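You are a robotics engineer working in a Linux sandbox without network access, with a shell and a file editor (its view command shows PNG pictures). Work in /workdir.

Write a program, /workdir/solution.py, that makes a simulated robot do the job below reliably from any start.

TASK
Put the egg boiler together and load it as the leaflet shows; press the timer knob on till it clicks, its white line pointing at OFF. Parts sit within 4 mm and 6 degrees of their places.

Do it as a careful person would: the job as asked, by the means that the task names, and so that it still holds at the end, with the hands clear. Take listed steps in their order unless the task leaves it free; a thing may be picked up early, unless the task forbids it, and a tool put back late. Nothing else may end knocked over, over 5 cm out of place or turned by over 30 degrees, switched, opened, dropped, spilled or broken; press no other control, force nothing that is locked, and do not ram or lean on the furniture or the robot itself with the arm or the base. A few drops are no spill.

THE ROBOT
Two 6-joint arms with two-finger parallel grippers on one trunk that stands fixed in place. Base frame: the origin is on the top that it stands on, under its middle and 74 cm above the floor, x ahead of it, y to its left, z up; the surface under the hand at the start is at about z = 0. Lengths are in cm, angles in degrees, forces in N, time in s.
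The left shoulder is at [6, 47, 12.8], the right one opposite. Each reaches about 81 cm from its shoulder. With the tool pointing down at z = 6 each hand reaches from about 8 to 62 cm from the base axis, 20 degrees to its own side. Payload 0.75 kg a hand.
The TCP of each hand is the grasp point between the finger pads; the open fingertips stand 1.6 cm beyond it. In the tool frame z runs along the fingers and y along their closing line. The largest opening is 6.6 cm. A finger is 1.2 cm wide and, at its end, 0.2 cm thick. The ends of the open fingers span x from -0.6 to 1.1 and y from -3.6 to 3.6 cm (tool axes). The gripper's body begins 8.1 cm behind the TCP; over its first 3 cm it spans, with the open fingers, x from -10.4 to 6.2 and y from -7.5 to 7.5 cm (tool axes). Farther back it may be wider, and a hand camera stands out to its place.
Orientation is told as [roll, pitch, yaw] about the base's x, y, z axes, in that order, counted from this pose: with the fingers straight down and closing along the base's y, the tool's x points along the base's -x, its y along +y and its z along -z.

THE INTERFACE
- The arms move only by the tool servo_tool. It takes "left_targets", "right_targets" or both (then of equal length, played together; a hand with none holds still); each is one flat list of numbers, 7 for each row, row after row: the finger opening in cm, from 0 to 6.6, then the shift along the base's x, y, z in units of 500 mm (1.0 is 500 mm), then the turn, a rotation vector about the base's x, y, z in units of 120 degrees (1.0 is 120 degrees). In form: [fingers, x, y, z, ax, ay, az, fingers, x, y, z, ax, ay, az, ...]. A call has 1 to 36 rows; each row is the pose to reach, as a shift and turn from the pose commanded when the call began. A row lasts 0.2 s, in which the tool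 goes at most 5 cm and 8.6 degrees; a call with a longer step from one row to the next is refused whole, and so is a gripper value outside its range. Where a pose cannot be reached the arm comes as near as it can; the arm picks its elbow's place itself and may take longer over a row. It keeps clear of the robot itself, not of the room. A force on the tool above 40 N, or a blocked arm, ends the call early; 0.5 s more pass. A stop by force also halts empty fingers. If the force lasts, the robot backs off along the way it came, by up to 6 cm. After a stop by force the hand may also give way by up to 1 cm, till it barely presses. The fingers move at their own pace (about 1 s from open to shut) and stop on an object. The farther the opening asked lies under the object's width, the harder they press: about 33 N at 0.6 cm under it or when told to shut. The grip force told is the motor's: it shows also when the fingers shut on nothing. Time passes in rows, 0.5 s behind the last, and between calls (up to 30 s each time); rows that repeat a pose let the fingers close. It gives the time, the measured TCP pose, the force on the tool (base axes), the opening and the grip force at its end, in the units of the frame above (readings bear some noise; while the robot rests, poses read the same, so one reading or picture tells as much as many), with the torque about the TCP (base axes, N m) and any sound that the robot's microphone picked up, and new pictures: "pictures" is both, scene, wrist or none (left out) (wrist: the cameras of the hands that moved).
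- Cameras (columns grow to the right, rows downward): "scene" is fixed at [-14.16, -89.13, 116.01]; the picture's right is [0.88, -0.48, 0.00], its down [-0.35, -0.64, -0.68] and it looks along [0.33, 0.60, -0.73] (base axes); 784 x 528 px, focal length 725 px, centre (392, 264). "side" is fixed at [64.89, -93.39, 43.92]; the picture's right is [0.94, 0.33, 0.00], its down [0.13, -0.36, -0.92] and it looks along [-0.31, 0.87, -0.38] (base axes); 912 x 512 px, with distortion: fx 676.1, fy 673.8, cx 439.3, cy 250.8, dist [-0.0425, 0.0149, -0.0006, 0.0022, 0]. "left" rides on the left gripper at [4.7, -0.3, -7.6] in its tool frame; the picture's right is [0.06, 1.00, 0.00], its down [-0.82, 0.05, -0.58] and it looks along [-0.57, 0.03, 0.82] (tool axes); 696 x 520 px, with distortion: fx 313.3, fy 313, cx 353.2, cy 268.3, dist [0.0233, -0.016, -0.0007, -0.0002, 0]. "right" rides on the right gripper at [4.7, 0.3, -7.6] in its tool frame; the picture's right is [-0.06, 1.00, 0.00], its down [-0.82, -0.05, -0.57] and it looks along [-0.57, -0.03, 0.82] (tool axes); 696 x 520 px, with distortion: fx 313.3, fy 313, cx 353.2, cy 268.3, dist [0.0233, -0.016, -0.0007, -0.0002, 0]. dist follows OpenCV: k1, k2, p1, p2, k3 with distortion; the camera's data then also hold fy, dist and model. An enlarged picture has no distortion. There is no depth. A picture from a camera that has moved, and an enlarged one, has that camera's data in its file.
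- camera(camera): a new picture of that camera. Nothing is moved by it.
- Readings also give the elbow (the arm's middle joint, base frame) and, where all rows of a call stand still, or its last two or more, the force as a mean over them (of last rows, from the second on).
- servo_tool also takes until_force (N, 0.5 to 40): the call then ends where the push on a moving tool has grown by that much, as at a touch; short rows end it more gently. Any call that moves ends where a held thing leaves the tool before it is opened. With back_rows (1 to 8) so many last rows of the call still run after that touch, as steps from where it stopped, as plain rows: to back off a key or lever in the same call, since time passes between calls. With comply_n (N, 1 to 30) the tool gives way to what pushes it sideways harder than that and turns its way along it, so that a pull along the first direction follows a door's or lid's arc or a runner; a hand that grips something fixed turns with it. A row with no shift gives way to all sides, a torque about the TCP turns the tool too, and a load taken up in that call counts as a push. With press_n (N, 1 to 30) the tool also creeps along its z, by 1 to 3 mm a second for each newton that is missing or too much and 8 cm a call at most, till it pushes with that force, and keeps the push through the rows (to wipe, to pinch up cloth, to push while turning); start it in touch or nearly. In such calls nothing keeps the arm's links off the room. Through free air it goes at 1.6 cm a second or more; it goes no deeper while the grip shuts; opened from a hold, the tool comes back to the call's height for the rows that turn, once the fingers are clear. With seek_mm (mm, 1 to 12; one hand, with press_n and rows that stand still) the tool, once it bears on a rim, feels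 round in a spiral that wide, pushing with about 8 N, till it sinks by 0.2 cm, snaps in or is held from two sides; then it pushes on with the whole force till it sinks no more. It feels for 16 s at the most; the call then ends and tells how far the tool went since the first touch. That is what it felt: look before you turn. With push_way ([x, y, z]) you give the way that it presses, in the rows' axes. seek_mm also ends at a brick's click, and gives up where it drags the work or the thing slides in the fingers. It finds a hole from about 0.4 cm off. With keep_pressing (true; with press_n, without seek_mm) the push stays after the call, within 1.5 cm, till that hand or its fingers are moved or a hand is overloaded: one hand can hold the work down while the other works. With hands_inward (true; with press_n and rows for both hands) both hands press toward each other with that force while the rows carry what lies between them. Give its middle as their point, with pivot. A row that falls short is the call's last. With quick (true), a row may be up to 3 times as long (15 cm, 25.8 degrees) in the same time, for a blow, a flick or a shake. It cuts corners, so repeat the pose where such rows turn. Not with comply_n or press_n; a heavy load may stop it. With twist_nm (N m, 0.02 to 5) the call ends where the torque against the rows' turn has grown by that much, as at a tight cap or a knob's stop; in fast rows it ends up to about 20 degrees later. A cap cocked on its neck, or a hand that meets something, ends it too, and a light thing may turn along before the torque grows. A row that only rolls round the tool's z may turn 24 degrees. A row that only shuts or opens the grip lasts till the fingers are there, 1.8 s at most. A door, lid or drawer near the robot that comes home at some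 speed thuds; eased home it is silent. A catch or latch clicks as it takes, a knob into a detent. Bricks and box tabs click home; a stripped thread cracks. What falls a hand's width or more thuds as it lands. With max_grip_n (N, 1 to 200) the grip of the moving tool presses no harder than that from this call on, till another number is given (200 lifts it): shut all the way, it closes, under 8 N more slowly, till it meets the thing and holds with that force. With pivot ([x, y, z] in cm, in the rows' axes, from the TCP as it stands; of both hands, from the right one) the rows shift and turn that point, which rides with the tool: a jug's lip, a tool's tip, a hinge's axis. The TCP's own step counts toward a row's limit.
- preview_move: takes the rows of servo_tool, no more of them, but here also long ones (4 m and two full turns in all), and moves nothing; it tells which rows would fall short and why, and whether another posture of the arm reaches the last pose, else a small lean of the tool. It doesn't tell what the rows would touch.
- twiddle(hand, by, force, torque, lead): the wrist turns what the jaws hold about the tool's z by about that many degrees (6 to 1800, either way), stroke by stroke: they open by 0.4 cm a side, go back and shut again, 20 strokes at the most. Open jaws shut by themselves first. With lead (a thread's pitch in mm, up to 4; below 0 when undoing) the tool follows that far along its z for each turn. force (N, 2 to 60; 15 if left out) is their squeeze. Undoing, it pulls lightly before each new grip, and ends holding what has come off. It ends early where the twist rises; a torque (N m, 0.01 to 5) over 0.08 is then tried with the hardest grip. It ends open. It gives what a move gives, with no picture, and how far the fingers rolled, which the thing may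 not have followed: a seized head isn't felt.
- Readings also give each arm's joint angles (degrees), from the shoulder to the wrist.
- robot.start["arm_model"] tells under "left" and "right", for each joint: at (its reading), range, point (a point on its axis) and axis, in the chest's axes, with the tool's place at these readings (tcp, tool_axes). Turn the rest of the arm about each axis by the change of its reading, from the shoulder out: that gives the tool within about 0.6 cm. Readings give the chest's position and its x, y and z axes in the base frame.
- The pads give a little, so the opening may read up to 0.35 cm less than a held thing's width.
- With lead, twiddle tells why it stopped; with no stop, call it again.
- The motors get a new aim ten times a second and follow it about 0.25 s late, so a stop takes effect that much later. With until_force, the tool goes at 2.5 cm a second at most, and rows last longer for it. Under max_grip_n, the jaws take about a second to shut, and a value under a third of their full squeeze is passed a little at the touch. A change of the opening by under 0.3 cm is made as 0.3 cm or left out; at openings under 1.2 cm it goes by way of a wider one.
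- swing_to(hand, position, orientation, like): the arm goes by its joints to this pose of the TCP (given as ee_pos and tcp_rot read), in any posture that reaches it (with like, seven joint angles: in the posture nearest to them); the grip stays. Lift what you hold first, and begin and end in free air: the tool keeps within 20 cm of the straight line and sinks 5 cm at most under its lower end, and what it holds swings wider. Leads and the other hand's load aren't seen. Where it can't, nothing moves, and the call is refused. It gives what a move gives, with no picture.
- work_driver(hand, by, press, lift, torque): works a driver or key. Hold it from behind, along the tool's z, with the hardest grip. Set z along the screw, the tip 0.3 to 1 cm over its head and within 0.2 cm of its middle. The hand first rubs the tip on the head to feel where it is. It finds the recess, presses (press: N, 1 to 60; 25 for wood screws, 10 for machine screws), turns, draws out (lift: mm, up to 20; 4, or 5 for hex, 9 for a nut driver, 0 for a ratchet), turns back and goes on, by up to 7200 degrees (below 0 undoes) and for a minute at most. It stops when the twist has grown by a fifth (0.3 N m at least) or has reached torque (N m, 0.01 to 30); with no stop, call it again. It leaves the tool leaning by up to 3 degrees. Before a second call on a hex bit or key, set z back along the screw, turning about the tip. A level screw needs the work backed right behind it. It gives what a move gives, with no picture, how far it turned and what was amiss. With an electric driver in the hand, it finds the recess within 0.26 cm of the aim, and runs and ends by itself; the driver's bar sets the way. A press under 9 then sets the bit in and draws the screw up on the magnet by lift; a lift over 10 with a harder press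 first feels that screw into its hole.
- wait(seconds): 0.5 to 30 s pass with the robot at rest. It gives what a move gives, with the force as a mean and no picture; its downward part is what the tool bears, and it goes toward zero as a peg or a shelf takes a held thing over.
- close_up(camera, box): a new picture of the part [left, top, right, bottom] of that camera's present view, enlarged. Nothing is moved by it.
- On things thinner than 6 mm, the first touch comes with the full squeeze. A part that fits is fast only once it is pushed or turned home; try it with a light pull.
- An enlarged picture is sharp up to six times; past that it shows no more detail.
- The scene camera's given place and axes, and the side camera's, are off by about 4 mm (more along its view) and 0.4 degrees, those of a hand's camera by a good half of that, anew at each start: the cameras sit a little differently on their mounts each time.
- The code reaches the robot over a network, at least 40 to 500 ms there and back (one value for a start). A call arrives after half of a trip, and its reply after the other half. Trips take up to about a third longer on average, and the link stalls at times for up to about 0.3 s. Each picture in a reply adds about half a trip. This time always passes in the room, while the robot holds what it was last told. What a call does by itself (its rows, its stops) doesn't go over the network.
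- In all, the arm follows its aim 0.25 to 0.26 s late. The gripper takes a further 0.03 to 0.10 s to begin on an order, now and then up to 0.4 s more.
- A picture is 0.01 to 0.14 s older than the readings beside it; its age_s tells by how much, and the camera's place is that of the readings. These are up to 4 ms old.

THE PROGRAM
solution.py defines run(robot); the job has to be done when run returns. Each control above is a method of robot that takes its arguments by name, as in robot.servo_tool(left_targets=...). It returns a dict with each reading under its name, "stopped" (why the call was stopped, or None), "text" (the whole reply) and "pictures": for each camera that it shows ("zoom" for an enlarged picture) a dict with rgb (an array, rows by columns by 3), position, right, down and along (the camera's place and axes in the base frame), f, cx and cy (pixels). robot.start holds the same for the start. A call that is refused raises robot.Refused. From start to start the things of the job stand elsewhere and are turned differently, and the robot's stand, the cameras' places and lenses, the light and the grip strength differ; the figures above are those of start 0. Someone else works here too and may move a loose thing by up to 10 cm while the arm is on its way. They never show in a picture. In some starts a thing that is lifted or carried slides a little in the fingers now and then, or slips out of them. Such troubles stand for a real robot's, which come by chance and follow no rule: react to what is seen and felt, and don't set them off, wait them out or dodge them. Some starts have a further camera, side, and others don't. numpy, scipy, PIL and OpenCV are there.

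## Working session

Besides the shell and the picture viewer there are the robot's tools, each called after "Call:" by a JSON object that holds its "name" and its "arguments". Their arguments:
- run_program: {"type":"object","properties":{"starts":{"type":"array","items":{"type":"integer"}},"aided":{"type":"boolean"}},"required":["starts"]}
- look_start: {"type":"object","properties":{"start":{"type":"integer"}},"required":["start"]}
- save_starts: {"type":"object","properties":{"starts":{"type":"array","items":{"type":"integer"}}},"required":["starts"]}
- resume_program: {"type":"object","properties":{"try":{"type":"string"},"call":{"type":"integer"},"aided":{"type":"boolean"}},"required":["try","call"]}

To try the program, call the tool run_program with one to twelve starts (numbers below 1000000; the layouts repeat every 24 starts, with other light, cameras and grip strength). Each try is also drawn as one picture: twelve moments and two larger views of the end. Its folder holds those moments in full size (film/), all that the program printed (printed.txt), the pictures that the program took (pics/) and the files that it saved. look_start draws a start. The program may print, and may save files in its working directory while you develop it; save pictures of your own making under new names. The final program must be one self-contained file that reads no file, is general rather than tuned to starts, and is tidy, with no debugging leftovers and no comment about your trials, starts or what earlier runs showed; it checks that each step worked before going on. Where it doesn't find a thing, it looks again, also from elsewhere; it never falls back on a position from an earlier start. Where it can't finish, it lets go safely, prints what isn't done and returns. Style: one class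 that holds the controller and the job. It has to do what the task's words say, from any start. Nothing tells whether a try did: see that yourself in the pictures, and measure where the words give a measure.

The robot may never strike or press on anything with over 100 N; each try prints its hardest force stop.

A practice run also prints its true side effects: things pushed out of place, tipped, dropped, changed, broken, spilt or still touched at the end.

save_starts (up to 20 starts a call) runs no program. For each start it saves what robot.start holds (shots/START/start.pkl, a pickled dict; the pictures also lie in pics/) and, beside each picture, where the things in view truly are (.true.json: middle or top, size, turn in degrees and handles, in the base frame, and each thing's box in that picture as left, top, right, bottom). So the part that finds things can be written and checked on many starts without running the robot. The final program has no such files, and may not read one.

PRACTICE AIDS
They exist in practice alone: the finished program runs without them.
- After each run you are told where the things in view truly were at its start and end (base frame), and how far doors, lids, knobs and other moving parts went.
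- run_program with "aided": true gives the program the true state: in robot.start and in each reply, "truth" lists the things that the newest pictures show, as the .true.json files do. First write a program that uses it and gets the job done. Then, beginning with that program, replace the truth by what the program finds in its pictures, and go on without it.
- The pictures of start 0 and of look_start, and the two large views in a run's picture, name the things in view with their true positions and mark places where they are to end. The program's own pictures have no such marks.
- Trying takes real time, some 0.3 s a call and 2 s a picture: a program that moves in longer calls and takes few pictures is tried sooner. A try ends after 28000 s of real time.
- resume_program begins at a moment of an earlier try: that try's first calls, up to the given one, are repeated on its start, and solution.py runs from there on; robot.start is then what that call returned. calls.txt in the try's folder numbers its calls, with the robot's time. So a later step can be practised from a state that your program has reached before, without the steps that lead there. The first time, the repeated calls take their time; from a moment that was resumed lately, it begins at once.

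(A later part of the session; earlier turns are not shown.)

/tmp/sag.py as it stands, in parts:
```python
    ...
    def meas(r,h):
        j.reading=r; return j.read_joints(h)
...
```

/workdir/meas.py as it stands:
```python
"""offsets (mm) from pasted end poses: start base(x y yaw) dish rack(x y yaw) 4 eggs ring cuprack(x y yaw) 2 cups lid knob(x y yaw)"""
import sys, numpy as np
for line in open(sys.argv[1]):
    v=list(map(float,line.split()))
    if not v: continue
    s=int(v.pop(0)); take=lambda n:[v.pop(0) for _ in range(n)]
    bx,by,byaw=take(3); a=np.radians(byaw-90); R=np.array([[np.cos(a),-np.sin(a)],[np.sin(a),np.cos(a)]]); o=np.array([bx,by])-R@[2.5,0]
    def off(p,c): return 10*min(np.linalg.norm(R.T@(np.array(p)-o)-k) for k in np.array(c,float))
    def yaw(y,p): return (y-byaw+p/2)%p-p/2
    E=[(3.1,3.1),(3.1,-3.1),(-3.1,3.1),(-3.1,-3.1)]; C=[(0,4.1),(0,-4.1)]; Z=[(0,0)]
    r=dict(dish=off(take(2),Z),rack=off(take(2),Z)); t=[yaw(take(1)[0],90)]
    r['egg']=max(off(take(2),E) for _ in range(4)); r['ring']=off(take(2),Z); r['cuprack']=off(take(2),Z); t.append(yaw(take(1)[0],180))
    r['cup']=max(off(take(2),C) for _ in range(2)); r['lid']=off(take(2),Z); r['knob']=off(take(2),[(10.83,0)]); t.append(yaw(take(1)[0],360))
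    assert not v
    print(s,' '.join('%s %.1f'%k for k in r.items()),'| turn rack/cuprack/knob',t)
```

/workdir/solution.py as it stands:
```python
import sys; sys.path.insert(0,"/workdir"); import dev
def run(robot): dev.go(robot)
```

Call:
{"name": "run_program", "arguments": {"starts": [63,64,60,65], "aided": true}}

```text
start 63: the program ran to its end; ended at 718 s after 433 calls; force stops 0; side effects: none; picture: runs/029_start63/film.png
truly, at the start (base frame, cm): egg boiler base middle [36.4, -0.3, 3.9], turned -92.0 degrees; water dish middle [26.1, -37.6, 1.6], turned -33.0 degrees; red egg rack middle [28.6, 20.3, 3.4], turned -92.0 degrees; white egg middle [15.8, 36.4, 2.9], turned -92.0 degrees; white egg middle [25.3, 45.5, 3.7], turned 3.0 degrees; white egg middle [15.4, 21.7, 2.9], turned 129.0 degrees; white egg middle [31.7, 34.3, 4.3], turned -92.0 degrees; steam ring middle [53.9, 40.8, 3.9], turned 165.0 degrees; white cup rack middle [29.3, -19.8, 3.1], turned -90.0 degrees; poaching cup middle [40.2, 16.1, 2.2], turned 4.0 degrees; poaching cup middle [48.9, 20.6, 2.2], turned 79.0 degrees; boiler lid middle [54.9, -36.1, 4.9], turned -102.0 degrees; timer knob middle [49.0, -12.7, 1.7], turned -40.0 degrees; green drying board middle [37.1, 28.5, 1.2], turned -92.0 degrees; green drying board middle [37.5, -28.0, 0.4], turned -90.0 degrees; egg boiler leaflet middle [66.6, 0.8, 13.3], turned -89.0 degrees
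truly, at the end (base frame, cm): egg boiler base middle [36.4, -0.3, 3.9], turned -92.0 degrees; water dish middle [39.0, -0.4, 4.8], turned -45.0 degrees; red egg rack middle [38.8, -0.5, 9.6], turned -91.0 degrees; white egg middle [42.0, 2.6, 9.2], turned 55.0 degrees; white egg middle [35.8, 2.7, 9.2], turned -39.0 degrees; white egg middle [41.8, -3.6, 9.1], turned 119.0 degrees; white egg middle [35.6, -3.5, 9.2], turned 106.0 degrees; steam ring middle [38.9, -0.5, 10.4], turned 145.0 degrees; white cup rack middle [38.8, -0.4, 15.3], turned -92.0 degrees; poaching cup middle [38.7, -4.6, 13.6], turned -8.0 degrees; poaching cup middle [38.9, 3.7, 13.6], turned 51.0 degrees; boiler lid middle [38.8, -0.5, 17.2], turned -54.0 degrees; timer knob middle [28.1, 0.0, 3.9], turned -89.0 degrees; red napkin middle [30.8, -57.1, 2.1], its own corners [[31.3, -55.2, 0.1], [40.4, -59.5, 0.2], [37.2, -49.0, 0.1], [20.7, -53.4, 0.1]], 33% lying open; green drying board middle [37.1, 28.5, 1.2], turned -92.0 degrees; green drying board middle [37.5, -28.0, 0.4], turned -90.0 degrees
0.44 TRUE [ 0.09  0.12 17.2 ] tilt 0 yaw 38.0
[432 z183] travel left [25.99 43.   27.79] q [-12. -18.  96.   1. 102.  -1.] miss [ 0.32  0.07 -0.59] 4.5s cpu 0.0
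[433 z183] travel right [ 25.99 -43.    27.79] q [ 10. -19.  96.   2. 104.  -1.] miss [ 0.23  0.28 -0.68] 3.5s cpu 0.0
The egg boiler is put together and loaded.
offsets {'left': array([ 0.64,  0.07, -0.29, -0.6 , -0.74,  1.92]), 'right': array([ 1.06,  0.38, -0.67, -2.21, -2.77,  1.36])}
real 909 s {'servo_tool': 578, 'close_up': 197}

start 64: the program ran to its end; ended at 645 s after 421 calls; force stops 0; side effects: none; picture: runs/029_start64/film.png
truly, at the start (base frame, cm): egg boiler base middle [36.0, -4.1, 3.9], turned -92.0 degrees; water dish middle [29.7, -41.9, 1.6], turned 106.0 degrees; red egg rack middle [29.3, 14.5, 3.4], turned -90.0 degrees; white egg middle [17.2, 38.6, 2.9], turned -141.0 degrees; white egg middle [26.8, 44.0, 2.3], turned -14.0 degrees; white egg middle [15.5, 18.0, 2.9], turned -47.0 degrees; white egg middle [31.9, 28.6, 4.3], turned -90.0 degrees; steam ring middle [44.0, 33.5, 4.2], turned -89.0 degrees; white cup rack middle [32.7, -26.7, 3.1], turned 87.0 degrees; poaching cup middle [43.5, 16.0, 2.2], turned -90.0 degrees; poaching cup middle [50.0, 10.5, 2.2], turned -90.0 degrees; boiler lid middle [54.0, -40.7, 4.9], turned -130.0 degrees; timer knob middle [52.3, -10.6, 0.9], turned -80.0 degrees; green drying board middle [37.5, 23.0, 1.2], turned -90.0 degrees; green drying board middle [36.3, -33.1, 0.4], turned -89.0 degrees; red napkin middle [30.8, -62.2, 2.1], its own corners [[31.3, -60.2, 0.1], [40.4, -64.6, 0.2], [37.1, -54.0, 0.1], [20.7, -58.4, 0.1]], 33% lying open
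truly, at the end (base frame, cm): egg boiler base middle [36.0, -4.1, 3.9], turned -92.0 degrees; water dish middle [38.5, -4.3, 4.8], turned 158.0 degrees; red egg rack middle [38.5, -4.1, 9.6], turned -92.0 degrees; white egg middle [35.5, -0.9, 9.2], turned 47.0 degrees; white egg middle [41.5, -7.3, 9.2], turned 165.0 degrees; white egg middle [35.3, -7.1, 9.2], turned -82.0 degrees; white egg middle [41.7, -1.1, 9.2], turned -145.0 degrees; steam ring middle [38.6, -4.2, 10.4], turned -151.0 degrees; white cup rack middle [38.6, -4.1, 15.3], turned 88.0 degrees; poaching cup middle [38.8, 0.0, 13.6], turned -112.0 degrees; poaching cup middle [38.3, -8.2, 13.6], turned -104.0 degrees; boiler lid middle [38.7, -4.3, 17.2], turned -81.0 degrees; timer knob middle [27.7, -3.9, 3.9], turned -91.0 degrees; green drying board middle [36.3, -33.1, 0.4], turned -89.0 degrees; red napkin middle [30.8, -62.2, 2.1], its own corners [[31.3, -60.2, 0.1], [40.4, -64.6, 0.2], [37.1, -54.0, 0.1], [20.7, -58.4, 0.1]], 33% lying open; green drying board middle [37.5, 23.0, 1.2], turned -90.0 degrees
0.49 TRUE [-0.21  0.11 17.2 ] tilt 0 yaw 11.0
[420 z179] travel left [26.   43.01 27.8 ] q [-12. -19.  97.   0. 101.  -0.] miss [ 0.36  0.13 -0.55] 4.4s cpu 0.0
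[421 z179] travel right [ 26.   -42.99  27.8 ] q [ 10. -20.  96.   3. 101.  -2.] miss [ 0.42  0.1  -0.78] 3.3s cpu 0.0
The egg boiler is put together and loaded.
offsets {'left': array([ 0.06,  0.16, -0.63, -0.41,  0.1 , -0.28]), 'right': array([ 0.9 ,  0.58, -0.58, -3.08,  0.31,  1.13])}
real 828 s {'servo_tool': 554, 'close_up': 170}

start 60: the program ran to its end; ended at 1454 s after 683 calls; force stops 0; side effects: none; picture: runs/029_start60/film.png
truly, at the start (base frame, cm): egg boiler base middle [35.1, -0.1, 3.9], turned -86.0 degrees; water dish middle [27.2, -36.9, 1.6], turned 22.0 degrees; red egg rack middle [29.5, 19.2, 3.4], turned -90.0 degrees; white egg middle [19.6, 37.0, 2.9], turned 175.0 degrees; white egg middle [32.1, 40.1, 4.3], turned -90.0 degrees; white egg middle [21.5, 30.5, 3.7], turned -92.0 degrees; white egg middle [32.1, 33.3, 4.3], turned -90.0 degrees; steam ring middle [53.5, 38.8, 4.0], turned 51.0 degrees; white cup rack middle [28.3, -20.4, 3.1], turned -90.0 degrees; poaching cup middle [41.8, 16.6, 2.2], turned -119.0 degrees; poaching cup middle [50.2, 15.3, 2.2], turned -90.0 degrees; boiler lid middle [52.4, -40.8, 4.8], turned -129.0 degrees; timer knob middle [51.3, -17.3, 1.7], turned -57.0 degrees; green drying board middle [37.7, 27.7, 1.2], turned -90.0 degrees; green drying board middle [36.6, -28.5, 0.4], turned -90.0 degrees; egg boiler leaflet middle [65.7, 0.6, 13.3], turned -89.0 degrees
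truly, at the end (base frame, cm): egg boiler base middle [35.2, -0.3, 3.9], turned -86.0 degrees; water dish middle [37.8, -0.1, 4.8], turned 85.0 degrees; red egg rack middle [37.8, -0.1, 9.6], turned -88.0 degrees; white egg middle [40.8, 3.1, 9.2], turned -118.0 degrees; white egg middle [34.7, 3.0, 9.2], turned -16.0 degrees; white egg middle [41.0, -3.1, 9.2], turned 171.0 degrees; white egg middle [34.8, -3.3, 9.2], turned 121.0 degrees; steam ring middle [37.7, -0.1, 10.4], turned 25.0 degrees; white cup rack middle [37.7, -0.1, 15.3], turned -85.0 degrees; poaching cup middle [38.0, -4.2, 13.6], turned -153.0 degrees; poaching cup middle [37.4, 4.0, 13.6], turned -114.0 degrees; boiler lid middle [37.8, -0.2, 17.2], turned -77.0 degrees; timer knob middle [26.9, -0.9, 3.9], turned -85.0 degrees; red napkin middle [30.8, -57.2, 2.1], its own corners [[31.3, -55.2, 0.1], [40.4, -59.6, 0.2], [37.1, -49.0, 0.1], [20.7, -53.4, 0.1]], 33% lying open; green drying board middle [36.6, -28.5, 0.4], turned -90.0 degrees; green drying board middle [37.5, 27.6, 1.2], turned -89.0 degrees
.41 TRUE [-0.1   0.08 17.2 ] tilt 0 yaw 9.0
[682 z278] travel left [25.99 43.   27.8 ] q [-12. -19.  96.   1. 101.   2.] miss [ 0.43  0.1  -0.67] 5.1s cpu 0.0
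[683 z278] travel right [ 25.99 -43.    27.8 ] q [ 11. -19.  97.   2. 102.   1.] miss [ 0.44  0.13 -0.58] 3.6s cpu 0.0
The egg boiler is put together and loaded.
offsets {'left': array([ 0.23,  0.32, -0.55, -0.37, -0.02, -2.33]), 'right': array([ 0.54,  0.32, -0.6 , -1.75, -0.3 , -1.02])}
real 2145 s {'servo_tool': 1118, 'close_up': 320}

start 65: the program ran to its end; ended at 873 s after 502 calls; force stops 0; side effects: none; picture: runs/029_start65/film.png
truly, at the start (base frame, cm): egg boiler base middle [35.8, -0.2, 3.9], turned 83.0 degrees; water dish middle [27.5, -38.0, 1.6], turned -90.0 degrees; red egg rack middle [29.3, 19.5, 3.4], turned -90.0 degrees; white egg middle [15.1, 35.3, 2.2], turned -82.0 degrees; white egg middle [31.9, 40.4, 4.3], turned -90.0 degrees; white egg middle [17.6, 28.8, 2.9], turned -29.0 degrees; white egg middle [31.9, 33.6, 4.3], turned -90.0 degrees; steam ring middle [48.4, 41.0, 4.1], turned -118.0 degrees; white cup rack middle [29.3, -19.8, 3.1], turned -90.0 degrees; poaching cup middle [40.8, 20.0, 2.2], turned 174.0 degrees; poaching cup middle [50.0, 15.5, 2.2], turned -90.0 degrees; boiler lid middle [50.7, -32.1, 5.0], turned -170.0 degrees; timer knob middle [51.0, -19.4, 1.7], turned -82.0 degrees; green drying board middle [37.5, 28.0, 1.2], turned -90.0 degrees; green drying board middle [37.5, -28.0, 0.4], turned -90.0 degrees; egg boiler leaflet middle [66.6, 1.4, 13.3], turned -89.0 degrees
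truly, at the end (base frame, cm): egg boiler base middle [35.8, -0.2, 3.9], turned 83.0 degrees; water dish middle [33.2, 0.1, 4.8], turned -57.0 degrees; red egg rack middle [33.2, 0.2, 9.6], turned -99.0 degrees; white egg middle [35.8, -3.3, 9.1], turned -39.0 degrees; white egg middle [30.6, 3.8, 9.1], turned -129.0 degrees; white egg middle [36.7, 2.8, 9.2], turned -73.0 degrees; white egg middle [29.6, -2.4, 9.1], turned -39.0 degrees; steam ring middle [33.3, 0.1, 10.4], turned -168.0 degrees; white cup rack middle [33.4, 0.1, 15.3], turned -98.0 degrees; poaching cup middle [32.8, -4.0, 13.6], turned 139.0 degrees; poaching cup middle [34.0, 4.1, 13.6], turned -130.0 degrees; boiler lid middle [33.4, 0.0, 17.2], turned -127.0 degrees; timer knob middle [44.0, -1.3, 3.9], turned 82.0 degrees; red napkin middle [30.8, -57.1, 2.1], its own corners [[31.3, -55.2, 0.1], [40.4, -59.5, 0.2], [37.2, -49.0, 0.1], [20.7, -53.4, 0.1]], 33% lying open; green drying board middle [37.5, 28.0, 1.2], turned -90.0 degrees; green drying board middle [37.5, -28.0, 0.4], turned -90.0 degrees
45 TRUE [ 0.09 -0.09 17.2 ] tilt 0 yaw 150.0
[501 z211] travel left [26.   42.98 27.8 ] q [-12. -17.  96.   0. 101.   5.] miss [ 0.01  0.16 -0.19] 4.7s cpu 0.0
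[502 z211] travel right [ 26.   -43.02  27.8 ] q [ 13. -19.  96.  -2.  99.  -2.] miss [ 0.34 -0.12 -0.85] 3.7s cpu 0.0
The egg boiler is put together and loaded.
offsets {'left': array([ 0.11, -0.11,  0.04, -0.33,  0.4 , -5.28]), 'right': array([-1.26,  0.02, -0.5 ,  1.81,  2.49,  3.04])}
real 1204 s {'servo_tool': 719, 'close_up': 214}
```

```bash
cd /workdir; cp sol_028.py solution.py; for s in 63 64 65 60; do echo == $s; grep -E "MOVE|ROUTE|RECOVER|Trying|FOLLOW|Error|PRESS|LOCATE" runs/029_start$s/printed.txt | cut -c1-170 | awk -v s=$s 's==60 || /RECOVER|Trying|FOLLOW|Error|LOCATE/'; done
```

```text
== 63
[87 z43] FOLLOW True ['heard: snap']
Trying again: the fingers missed the egg 3.
[258 z113] RECOVER egg 3
[260 z113] LOCATE egg 3
== 64
[89 z43] FOLLOW True ['heard: snap']
== 65
[73 z41] FOLLOW True ['heard: snap']
Trying again: the egg rack is not where it was.
[121 z58] RECOVER egg rack
[121 z58] LOCATE egg rack
== 60
[50 z33] MOVE knob
[50 z33] ROUTE knob right z [ 0.  0. -1.] y [-0.58  0.81  0.  ]  [ 51.46 -17.65   1.82]
[71 z40] PRESS 7 False [-5.9, -12.1, 3.0] [-0.35 -0.27  0.95  0.53 -1.42 -0.42] z [-0.    0.01 -1.  ] TRUE [10.62  0.03  4.6 ] tilt 11 yaw 1.0
[79 z44] PRESS 7 False [-2.2, -2.5, -2.5] [-0.15 -0.16  0.23  0.31 -0.32 -0.27] z [ 0.21  0.03 -0.98] TRUE [10.82  0.02  4.  ] tilt 1 yaw -1.0
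[97 z50] FOLLOW True ['heard: snap']
[97 z50] PRESS 25 True [0.8, 1.0, -1.9] [-0.06 -0.36  0.84  0.1  -0.66 -0.2 ] z [-0. -0. -1.] TRUE [10.82  0.02  3.9 ] tilt 0 yaw 2.0
[101 z52] MOVE dish
[101 z52] ROUTE dish right z [-0.  0. -1.] y [-0.64  0.77  0.  ]  [ 27.43 -37.1    1.61]
[129 z63] MOVE egg rack
[129 z63] ROUTE egg rack left z [ 0.15 -0.17 -0.97] y [0.77 0.64 0.  ]  [29.67 19.28  3.44]
[163 z78] MOVE egg 1
[163 z78] ROUTE egg 1 left z [ 0.19 -0.3  -0.94] y [0.85 0.53 0.  ]  [21.68 30.57  3.82]
Trying again: the egg 1 cannot be brought to its place.
[171 z81] RECOVER egg 1
[174 z81] LOCATE egg 1
[180 z85] MOVE egg 1
[180 z85] ROUTE egg 1 left z [ 0.27  0.7  -0.67] y [-0.93  0.37  0.  ] stop [16.73 34.83  2.22]
[207 z96] MOVE egg 1
[207 z96] ROUTE egg 1 right z [ 0.45  0.38 -0.81] y [-0.64  0.76 -0.  ]  [34.96 -3.4   9.06]
[237 z107] MOVE egg 2
[237 z107] ROUTE egg 2 left z [-0.31  0.16 -0.94] y [0.45 0.89 0.  ]  [32.29 33.38  4.39]
[269 z118] MOVE egg 2
[269 z118] ROUTE egg 2 right z [ 0.  0. -1.] y [-0.76  0.65 -0.  ]  [35.26 -3.2   9.2 ]
[294 z129] MOVE egg 4
[294 z129] ROUTE egg 4 left z [-0.17  0.13 -0.98] y [ 0.59  0.8  -0.  ]  [19.8  37.03  3.01]
[297 z130] LOCATE egg 4
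[300 z132] ROUTE egg 4 left z [-0.41  0.3  -0.86] y [0.58 0.81 0.  ] stop [17.56 40.02  2.18]
Trying again: something is in the way of the egg 4.
[315 z139] RECOVER egg 4
[321 z139] LOCATE egg 4
[327 z143] MOVE egg 4
[327 z143] ROUTE egg 4 left z [-0.26  0.11 -0.96] y [ 0.41  0.91 -0.  ] stop [17.76 40.09  2.22]
Trying again: the egg 4 cannot be brought to its place.
[336 z146] RECOVER egg 4
[340 z146] LOCATE egg 4
[346 z150] MOVE egg 4
[346 z150] ROUTE egg 4 left z [-0.49  0.33 -0.81] y [ 0.56  0.83 -0.  ] stop [17.55 39.05  2.15]
[380 z161] MOVE egg 4
[380 z161] ROUTE egg 4 right z [-0.21  0.37 -0.9 ] y [ 0.87  0.49 -0.  ]  [34.93  2.43  9.03]
Trying again: the egg 4 cannot be brought to its place.
[391 z164] RECOVER egg 4
[395 z164] LOCATE egg 4
[401 z168] MOVE egg 4
[401 z168] ROUTE egg 4 left z [ 0.07 -0.13 -0.99] y [0.89 0.47 0.  ] stop [34.98  2.54  9.01]
[431 z179] MOVE egg 4
[431 z179] ROUTE egg 4 left z [ 0. -0. -1.] y [0.66 0.76 0.  ]  [35.28  2.4   9.07]
[461 z190] MOVE egg 3
[461 z190] ROUTE egg 3 left z [ 0. -0. -1.] y [ 0.12  0.99 -0.  ]  [32.26 40.19  4.46]
[488 z201] MOVE egg 3
[488 z201] ROUTE egg 3 left z [ 0.31 -0.5  -0.81] y [ 0.85  0.52 -0.  ] stop [34.9   2.88  9.36]
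[517 z212] MOVE egg 3
[517 z212] ROUTE egg 3 left z [ 0.22 -0.55 -0.81] y [-0.93 -0.36 -0.  ]  [34.73  3.24  9.16]
[550 z223] MOVE ring
[550 z223] ROUTE ring left z [ 0.11 -0.   -0.99] y [-0.17  0.98 -0.02]  [53.94 38.83  3.93]
[575 z234] MOVE cup rack
[575 z234] ROUTE cup rack right z [ 0.2   0.24 -0.95] y [-0.77  0.64 -0.  ]  [ 28.57 -20.52   3.29]
[602 z245] MOVE cup 1
[602 z245] ROUTE cup 1 left z [ 0.37 -0.21 -0.91] y [0.5  0.87 0.  ]  [42.1  16.66  2.5 ]
[629 z256] MOVE cup 2
[629 z256] ROUTE cup 2 left z [ 0.11 -0.06 -0.99] y [ 0.5   0.87 -0.  ]  [50.55 15.26  2.53]
[654 z267] MOVE lid
[654 z267] ROUTE lid right z [ 0.45  0.03 -0.89] y [0.   1.   0.03]  [ 52.65 -41.1    4.92]
```

```bash
cd /workdir; awk '/MOVE egg 1/{f=1} /MOVE ring/{f=0} f' runs/029_start60/printed.txt | grep -E "MOVE|ROUTE|RECOVER|Trying|fingers|in hand|placed: egg [1-4].*TRUE" | grep -v "misfit 0\.[0-4]" | cut -c1-215 | head -110
```

```text
[163 z78] MOVE egg 1
[163 z78] ROUTE egg 1 left z [ 0.19 -0.3  -0.94] y [0.85 0.53 0.  ]  [21.68 30.57  3.82]
[169 z80] fingers (0, 19) 4.46 16.1
[171 z81]   in hand: shift [ 0.12  0.19 -0.01] turn [17.54 -4.55 -5.15] | egg 1 in base [ 14.15 -31.76   6.89] turn [-12.95 -12.37]
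Trying again: the egg 1 cannot be brought to its place.
[171 z81] RECOVER egg 1
[173 z81] fingers (6.5,) 6.5 0.2
[180 z85] MOVE egg 1
[180 z85] ROUTE egg 1 left z [ 0.27  0.7  -0.67] y [-0.93  0.37  0.  ] stop [16.73 34.83  2.22]
[187 z87] fingers (0, 19) 4.1 16.5
[189 z88]   in hand: shift [ 0.1  -0.    0.09] turn [-0.71 -0.88 -0.59] | egg 1 in base [ 18.8  -35.99   5.22] turn [-32.64 -47.03]
[193 z90]   in hand: shift [ 0.07 -0.    0.14] turn [-0.51 -0.77 -0.17] | egg 1 in base [ 3.18  3.   12.72] turn [46.72 33.18] TRUE [ 3.    2.87 12.6 ] tilt 90 yaw 36.0
[196 z92]   in hand: shift [ 0.08 -0.    0.14] turn [-0.46 -0.66 -0.18] | egg 1 in base [ 2.98  3.12 11.07] turn [46.52 33.46] TRUE [ 2.81  2.99 10.9 ] tilt 90 yaw 36.0
[202 z94]   in hand: shift [0.09 0.   0.14] turn [-0.26 -0.38 -0.39] | egg 1 in base [3.21 3.2  9.2 ] turn [46.67 33.24] TRUE [3.12 3.16 9.2 ] tilt 90 yaw 36.0
[203 z94] fingers (5.4,) 5.4 0.1
[207 z96]   placed: egg 1 in base [3.24 3.2  9.07] turn [46.3  33.71] misfit 15.29 TRUE [3.22 3.16 9.  ] tilt 92 yaw 38.0
[207 z96] MOVE egg 1
[207 z96] ROUTE egg 1 right z [ 0.45  0.38 -0.81] y [-0.64  0.76 -0.  ]  [34.96 -3.4   9.06]
[216 z98] fingers (0, 19) 4.01 17.3
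[218 z99]   in hand: shift [ 0.   -0.   -0.12] turn [-0.16  0.67  0.38] | egg 1 in base [ 3.15  3.32 12.  ] turn [46.59 33.35]
[221 z101]   in hand: shift [-0.02  0.   -0.09] turn [0.1  0.27 0.15] | egg 1 in base [-3.5   3.11 12.96] turn [ 0.59 -1.17] TRUE [-3.5   3.13 12.9 ] tilt 1 yaw -104.0
[224 z103]   in hand: shift [-0.    0.   -0.12] turn [0.15 0.7  0.15] | egg 1 in base [-3.14  3.14 10.5 ] turn [-0.72  0.11] TRUE [-3.1  3.1 10.4] tilt 1 yaw -104.0
[232 z105]   in hand: shift [-0.02  0.   -0.09] turn [0.3  0.33 0.02] | egg 1 in base [-3.27  3.07  9.27] turn [0.18 0.07] TRUE [-3.2  3.1  9.2] tilt 0 yaw -104.0
[233 z105] fingers (5.4,) 5.4 0.1
[237 z107] MOVE egg 2
[237 z107] ROUTE egg 2 left z [-0.31  0.16 -0.94] y [0.45 0.89 0.  ]  [32.29 33.38  4.39]
[246 z109] fingers (0, 19) 4.1 17.3
[248 z110]   in hand: shift [-0.19  0.01  0.03] turn [-0.03 -0.22  0.38] | egg 2 in base [  3.68 -33.59   7.53] turn [0.43 0.32]
[252 z112]   in hand: shift [-0.19  0.01  0.03] turn [0.03 0.05 0.74] | egg 2 in base [ 3.07  2.79 12.73] turn [0.2  0.41] TRUE [ 3.    2.87 12.5 ] tilt 1 yaw -160.0
[255 z114]   in hand: shift [-0.19  0.01  0.03] turn [0.15 0.16 0.79] | egg 2 in base [ 2.92  3.12 11.28] turn [0.28 0.19] TRUE [ 2.92  3.18 11.  ] tilt 0 yaw -159.0
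[259 z116]   in hand: shift [-0.19  0.01  0.03] turn [0.6  0.23 0.8 ] | egg 2 in base [2.93 3.15 9.47] turn [0.41 0.14] TRUE [2.92 3.18 9.3 ] tilt 0 yaw -159.0
[264 z116] fingers (5.4,) 5.4 0.0
[269 z118]   placed: egg 2 in base [2.92 3.01 9.2 ] turn [ -3.36 -13.23] misfit 2.30 TRUE [2.91 2.98 9.2 ] tilt 14 yaw -161.0
[269 z118] MOVE egg 2
[269 z118] ROUTE egg 2 right z [ 0.  0. -1.] y [-0.76  0.65 -0.  ]  [35.26 -3.2   9.2 ]
[277 z120] fingers (0, 19) 4.22 16.9
[279 z121]   in hand: shift [ 0.04 -0.01 -0.02] turn [ 0.08  0.22 -0.18] | egg 2 in base [ 3.12  3.24 12.  ] turn [ -3.81 -14.12]
[282 z123]   in hand: shift [ 0.01 -0.01  0.03] turn [ 0.05  0.57 -0.17] | egg 2 in base [ 2.92  3.18 13.38] turn [-0.11 -0.49] TRUE [ 2.92  3.18 13.3 ] tilt 0 yaw -162.0
[285 z125]   in hand: shift [-0.   -0.01  0.04] turn [ 0.08  0.72 -0.  ] | egg 2 in base [ 3.06  3.23 11.23] turn [-0.32 -0.37] TRUE [ 3.03  3.27 11.2 ] tilt 0 yaw -161.0
[289 z127]   in hand: shift [-0.03 -0.02  0.07] turn [ 0.16  1.1  -0.31] | egg 2 in base [3.04 3.29 9.27] turn [ 0.16 -0.15] TRUE [3.03 3.27 9.2 ] tilt 1 yaw -161.0
[290 z127] fingers (5.4,) 5.42 0.0
[294 z129] MOVE egg 4
[294 z129] ROUTE egg 4 left z [-0.17  0.13 -0.98] y [ 0.59  0.8  -0.  ]  [19.8  37.03  3.01]
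[300 z132] ROUTE egg 4 left z [-0.41  0.3  -0.86] y [0.58 0.81 0.  ] stop [17.56 40.02  2.18]
[306 z134] fingers (0, 19) 4.25 17.6
[308 z135]   in hand: shift [ 0.09 -0.   -0.15] turn [-0.08 -0.12 -0.  ] | egg 4 in base [ 17.11 -41.04   5.39] turn [ 29.07 -49.37]
[312 z137]   in hand: shift [ 0.53  0.43 -0.19] turn [ 14.37 -30.07  22.43] | egg 4 in base [ 3.16 -2.45 13.15] turn [-34.98  44.05] TRUE [ 2.9  -2.84 12.8 ] tilt 103 yaw 155.0
[315 z139]   in hand: shift [ 0.51 -0.08  0.01] turn [ 15.66 -30.71  22.56] | egg 4 in base [ 2.63 -3.63 11.52] turn [-37.92  35.86] TRUE [ 2.56 -3.51 11.5 ] tilt 66 yaw 74.0
Trying again: something is in the way of the egg 4.
[315 z139] RECOVER egg 4
[320 z139] fingers (6.5,) 6.53 0.1
[327 z143] MOVE egg 4
[327 z143] ROUTE egg 4 left z [-0.26  0.11 -0.96] y [ 0.41  0.91 -0.  ] stop [17.76 40.09  2.22]
[334 z145] fingers (0, 19) 4.37 17.5
[336 z146]   in hand: shift [ 0.41 -0.09 -0.2 ] turn [ 13.11 -24.78   7.54] | egg 4 in base [ 17.36 -41.46   5.36] turn [ 19.3 -39.1]
Trying again: the egg 4 cannot be brought to its place.
[336 z146] RECOVER egg 4
[339 z146] fingers (6.5,) 6.5 0.0
[346 z150] MOVE egg 4
[346 z150] ROUTE egg 4 left z [-0.49  0.33 -0.81] y [ 0.56  0.83 -0.  ] stop [17.55 39.05  2.15]
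[354 z152] fingers (0, 19) 4.25 17.8
[356 z153]   in hand: shift [ 0.02 -0.02  0.14] turn [ 0.08 -1.7   0.02] | egg 4 in base [ 17.52 -40.51   5.26] turn [ 28.99 -47.56]
[360 z155]   in hand: shift [-0.06 -0.    0.2 ] turn [ 1.64 -1.09 -1.38] | egg 4 in base [ 3.28 -3.2  12.84] turn [-27.61  50.19] TRUE [ 3.28 -3.16 12.8 ] tilt 89 yaw 116.0
[363 z157]   in hand: shift [-0.07  0.01  0.2 ] turn [ 2.29 -1.02 -1.87] | egg 4 in base [ 3.02 -2.83 10.96] turn [-25.88  51.12] TRUE [ 3.   -2.84 10.9 ] tilt 90 yaw 118.0
[370 z159]   in hand: shift [-0.07  0.01  0.2 ] turn [ 2.31 -0.77 -1.95] | egg 4 in base [ 2.91 -2.81  9.28] turn [-25.3   51.41] TRUE [ 2.9  -2.84  9.2 ] tilt 90 yaw 118.0
[375 z159] fingers (5.4,) 5.4 0.1
[380 z161]   placed: egg 4 in base [ 2.97 -2.82  9.06] turn [-24.48  51.77] misfit 14.67 TRUE [ 2.91 -2.74  9.  ] tilt 88 yaw 110.0
[380 z161] MOVE egg 4
[380 z161] ROUTE egg 4 right z [-0.21  0.37 -0.9 ] y [ 0.87  0.49 -0.  ]  [34.93  2.43  9.03]
[389 z163] fingers (0, 19) 4.01 16.9
[391 z164]   in hand: shift [ 0.09 -0.01 -0.14] turn [0.04 0.23 0.33] | egg 4 in base [ 3.12 -2.65 11.67] turn [-24.36  51.83]
Trying again: the egg 4 cannot be brought to its place.
[391 z164] RECOVER egg 4
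[394 z164] fingers (6.5,) 6.48 0.1
[401 z168]   placed: egg 4 in base [ 2.92 -2.93  9.05] turn [-23.11  52.42] misfit 14.78 TRUE [ 2.9  -2.93  9.  ] tilt 88 yaw 109.0
[401 z168] MOVE egg 4
[401 z168] ROUTE egg 4 left z [ 0.07 -0.13 -0.99] y [0.89 0.47 0.  ] stop [34.98  2.54  9.01]
[413 z170] fingers (0, 19) 4.08 17.4
[415 z171]   in hand: shift [ 0.08 -0.02 -0.01] turn [ 0.5 -0.4  0.1] | egg 4 in base [ 2.81 -2.89 11.99] turn [-22.32  52.74]
[418 z173]   in hand: shift [ 0.06 -0.02  0.05] turn [ 0.31 -0.25  0.5 ] | egg 4 in base [ 2.59 -2.55 13.48] turn [-36.84  36.5 ] TRUE [ 2.53 -2.51 13.4 ] tilt 65 yaw 85.0
[421 z175]   in hand: shift [ 0.06 -0.02  0.06] turn [ 0.49 -0.28  0.49] | egg 4 in base [ 2.64 -2.63 11.17] turn [-37.31  35.98] TRUE [ 2.62 -2.61 11.1 ] tilt 65 yaw 85.0
[425 z177]   in hand: shift [ 0.06 -0.02  0.05] turn [ 0.47 -0.44  0.06] | egg 4 in base [ 2.57 -2.83  9.14] turn [-37.71  35.54] TRUE [ 2.5  -2.81  9.1 ] tilt 65 yaw 85.0
[427 z177] fingers (5.4,) 5.38 0.1
[431 z179]   placed: egg 4 in base [ 2.62 -2.76  9.1 ] turn [-36.87  36.84] misfit 10.91 TRUE [ 2.61 -2.71  9.1 ] tilt 65 yaw 88.0
[431 z179] MOVE egg 4
[431 z179] ROUTE egg 4 left z [ 0. -0. -1.] y [0.66 0.76 0.  ]  [35.28  2.4   9.07]
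[437 z181] fingers (0, 19) 4.03 16.8
[439 z182]   in hand: shift [-0.05 -0.03 -0.09] turn [-0.4   0.44  0.14] | egg 4 in base [ 2.72 -2.89 11.83] turn [-37.33  37.08]
[442 z184]   in hand: shift [-0.05 -0.01 -0.08] turn [-0.09 -2.12  0.38] | egg 4 in base [-3.18 -3.12 13.18] turn [-1.66 -1.66] TRUE [-3.23 -3.11 13.1 ] tilt 2 yaw -22.0
[445 z186]   in hand: shift [-0.07 -0.02 -0.06] turn [ 0.33 -3.2   0.02] | egg 4 in base [-3.27 -3.11 11.12] turn [-1.29 -0.63] TRUE [-3.33 -3.1  11.1 ] tilt 1 yaw -21.0
[452 z188]   in hand: shift [-0.06 -0.01 -0.07] turn [ 0.46 -2.85 -0.07] | egg 4 in base [-3.34 -3.19  9.32] turn [0.53 0.34] TRUE [-3.34 -3.2   9.3 ] tilt 2 yaw -21.0
[457 z188] fingers (5.4,) 5.42 0.1
[461 z190] MOVE egg 3
[461 z190] ROUTE egg 3 left z [ 0. -0. -1.] y [ 0.12  0.99 -0.  ]  [32.26 40.19  4.46]
[467 z192] fingers (0, 19) 4.08 17.6
[469 z193]   in hand: shift [ 0.04  0.01 -0.11] turn [ 0.06  0.37 -0.31] | egg 3 in base [  3.47 -40.58   7.58] turn [0.37 0.22]
[472 z195]   in hand: shift [-0.01  0.02 -0.03] turn [ 0.36  0.92 -1.45] | egg 3 in base [ 2.88 -3.12 12.81] turn [-1.36  0.77] TRUE [ 2.88 -3.13 12.7 ] tilt 1 yaw -39.0
[475 z197]   in hand: shift [-0.02  0.02 -0.  ] turn [ 0.44  1.46 -1.8 ] | egg 3 in base [ 2.99 -3.09 10.63] turn [-0.67  0.91] TRUE [ 2.98 -3.14 10.6 ] tilt 0 yaw -40.0
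[479 z199]   in hand: shift [-0.15 -0.21  0.16] turn [ 6.16  7.94 -1.51] | egg 3 in base [ 3.08 -2.92  9.41] turn [-8.28  0.67] TRUE [ 2.98 -3.14  9.5 ] tilt 2 yaw -41.0
[484 z199] fingers (5.4,) 5.38 0.1
[488 z201]   placed: egg 3 in base [ 2.95 -3.26  9.39] turn [ -8.7  -20.99] misfit 3.89 TRUE [ 2.75 -3.53  9.2 ] tilt 30 yaw -37.0
[488 z201] MOVE egg 3
[488 z201] ROUTE egg 3 left z [ 0.31 -0.5  -0.81] y [ 0.85  0.52 -0.  ] stop [34.9   2.88  9.36]
[498 z203] fingers (0, 19) 4.13 16.3
[500 z204]   in hand: shift [ 0.06  0.01 -0.15] turn [-3.33 -0.18  0.91] | egg 3 in base [ 2.89 -4.12 11.6 ] turn [ -9.03 -24.06]
[503 z206]   in hand: shift [ 0.4  -0.27 -0.2 ] turn [ -3.85 -13.81  -4.28] | egg 3 in base [ 3.1  -3.47 12.99] turn [ 23.69 -24.72] TRUE [ 2.94 -3.74 12.8 ] tilt 36 yaw 7.0
[506 z208]   in hand: shift [ 0.38  0.01 -0.02] turn [ -6.16 -13.27  -3.18] | egg 3 in base [ 2.88 -3.88 10.88] turn [ 10.55 -19.34] TRUE [ 2.83 -3.83 10.9 ] tilt 23 yaw 5.0
[510 z210]   in hand: shift [ 0.38  0.01 -0.04] turn [ -6.25 -13.59  -2.76] | egg 3 in base [ 3.08 -3.73  9.31] turn [ 10.81 -21.88] TRUE [ 3.05 -3.65  9.2 ] tilt 26 yaw 5.0
[513 z210] fingers (5.4,) 5.35 0.0
[517 z212]   placed: egg 2 in base [3.22 2.93 9.2 ] turn [0.58 2.98] misfit 0.51 TRUE [3.1  2.87 9.2 ] tilt 2 yaw -153.0
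```

```bash
cd /workdir; ls runs/028_start63/pics | sed -n '80,90p'; sed -n '88,150p' runs/028_start63/calls.txt | tr '\n' ';'; cat mont.py
```

```text
078_zoom.png
079_zoom.json
079_zoom.png
087_zoom.json
087_zoom.png
088_zoom.json
088_zoom.png
097_zoom.json
097_zoom.png
098_zoom.json
098_zoom.png
88 154.4 s servo_tool;89 156.7 s servo_tool;90 156.8 s close_up;91 157.2 s close_up;92 166.9 s servo_tool;93 170.4 s servo_tool;94 170.6 s close_up;95 172.6 s servo_tool;96 173.6 s servo_tool;97 173.8 s close_up;98 175.6 s servo_tool;99 177.2 s servo_tool;100 179.5 s servo_tool;101 181.9 s servo_tool;102 183.0 s servo_tool;103 184.7 s servo_tool;104 186.7 s servo_tool;105 189.4 s servo_tool;106 189.5 s close_up;107 190.1 s close_up;108 193.7 s servo_tool;109 193.9 s close_up;110 194.2 s close_up;111 196.6 s servo_tool;112 196.7 s close_up;113 197.2 s close_up;114 207.9 s servo_tool;115 208.1 s close_up;116 210.2 s servo_tool;117 210.4 s close_up;118 212.2 s servo_tool;119 213.8 s servo_tool;120 215.9 s servo_tool;121 218.1 s servo_tool;122 219.7 s servo_tool;123 221.8 s servo_tool;124 224.4 s servo_tool;125 224.6 s close_up;126 225.1 s close_up;127 228.7 s servo_tool;128 228.9 s close_up;129 229.2 s close_up;130 231.5 s servo_tool;131 231.7 s close_up;132 232.1 s close_up;133 243.3 s servo_tool;134 243.4 s close_up;135 245.6 s servo_tool;136 245.8 s close_up;137 247.8 s servo_tool;138 249.2 s servo_tool;139 251.1 s servo_tool;140 251.2 s close_up;141 256.6 s servo_tool;142 256.7 s close_up;143 257.1 s close_up;144 259.6 s servo_tool;145 259.7 s close_up;146 260.1 s close_up;147 262.0 s servo_tool;148 263.0 s servo_tool;149 264.1 s servo_tool;150 265.7 s servo_tool;import sys, cv2, numpy as np
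def mont(files, out, cols=3, scale=1.0, labels=None):
    ims=[]
    for i,f in enumerate(files):
        im=cv2.imread(f) if isinstance(f,str) else f
        if im is None: im=np.zeros((100,100,3),np.uint8)
        im=cv2.resize(im,None,fx=scale,fy=scale,interpolation=cv2.INTER_AREA if scale<1 else cv2.INTER_CUBIC)
        t=labels[i] if labels else (f[-28:] if isinstance(f,str) else str(i))
        cv2.putText(im,t,(4,16),0,0.5,(0,255,255),1)
        ims.append(im)
    h=max(i.shape[0] for i in ims); w=max(i.shape[1] for i in ims)
    rows=(len(ims)+cols-1)//cols
    M=np.zeros((rows*h,cols*w,3),np.uint8)
    for k,im in enumerate(ims):
        M[(k//cols)*h:(k//cols)*h+im.shape[0],(k%cols)*w:(k%cols)*w+im.shape[1]]=im
    cv2.imwrite(out,M)
if __name__=='__main__':
    mont(sys.argv[4:],sys.argv[1],int(sys.argv[2]),float(sys.argv[3]))
```

```bash
cd /workdir; ls runs/028_start63/pics | grep png | sed -n '38,68p' | tr '\n' ' '; python mont.py view/m.png 6 0.33 $(ls runs/028_start63/pics/*.png | sed -n '38,67p'); python mont.py view/m2.png 6 0.33 $(ls runs/028_start64/pics/*.png | sed -n '35,70p')
```

```text
075_zoom.png 076_zoom.png 078_zoom.png 079_zoom.png 087_zoom.png 088_zoom.png 097_zoom.png 098_zoom.png 100_zoom.png 101_zoom.png 110_zoom.png 111_zoom.png 115_zoom.png 118_zoom.png 129_zoom.png 130_zoom.png 132_zoom.png 133_zoom.png 136_zoom.png 137_zoom.png 140_zoom.png 142_zoom.png 151_zoom.png 152_zoom.png 154_zoom.png 155_zoom.png 158_zoom.png 159_zoom.png 161_zoom.png 164_zoom.png 168_zoom.png 
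```

View /workdir/view/m.png

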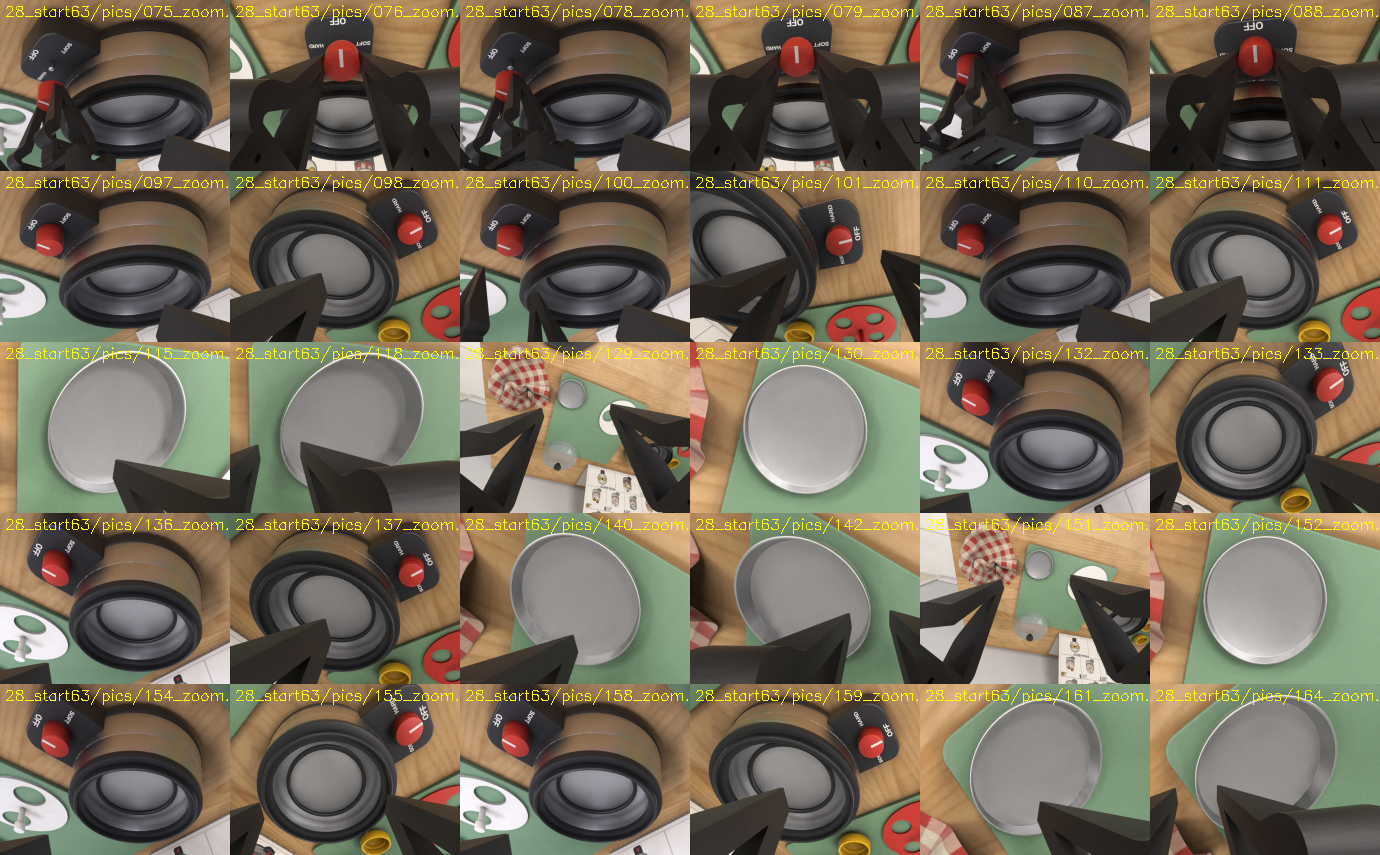

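View /workdir/view/m2.png

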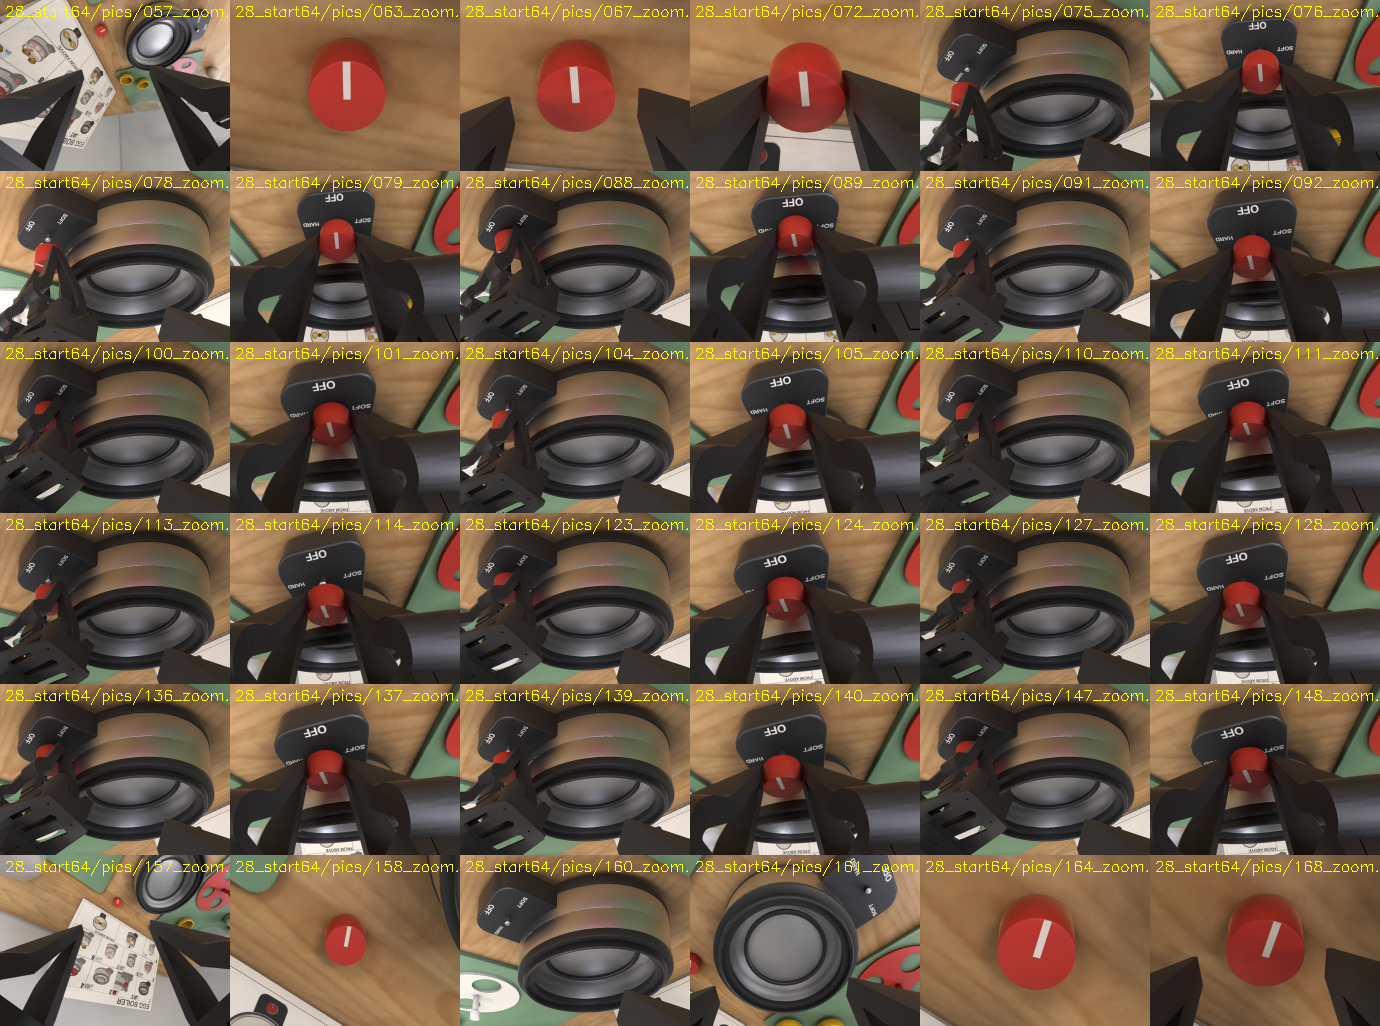

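```bash
cd /workdir
cat > solution.py <<'EOF'
import sys; sys.path.insert(0,"/workdir"); import dev
def run(robot): dev.go(robot)
EOF
```

```text
(no output)
```

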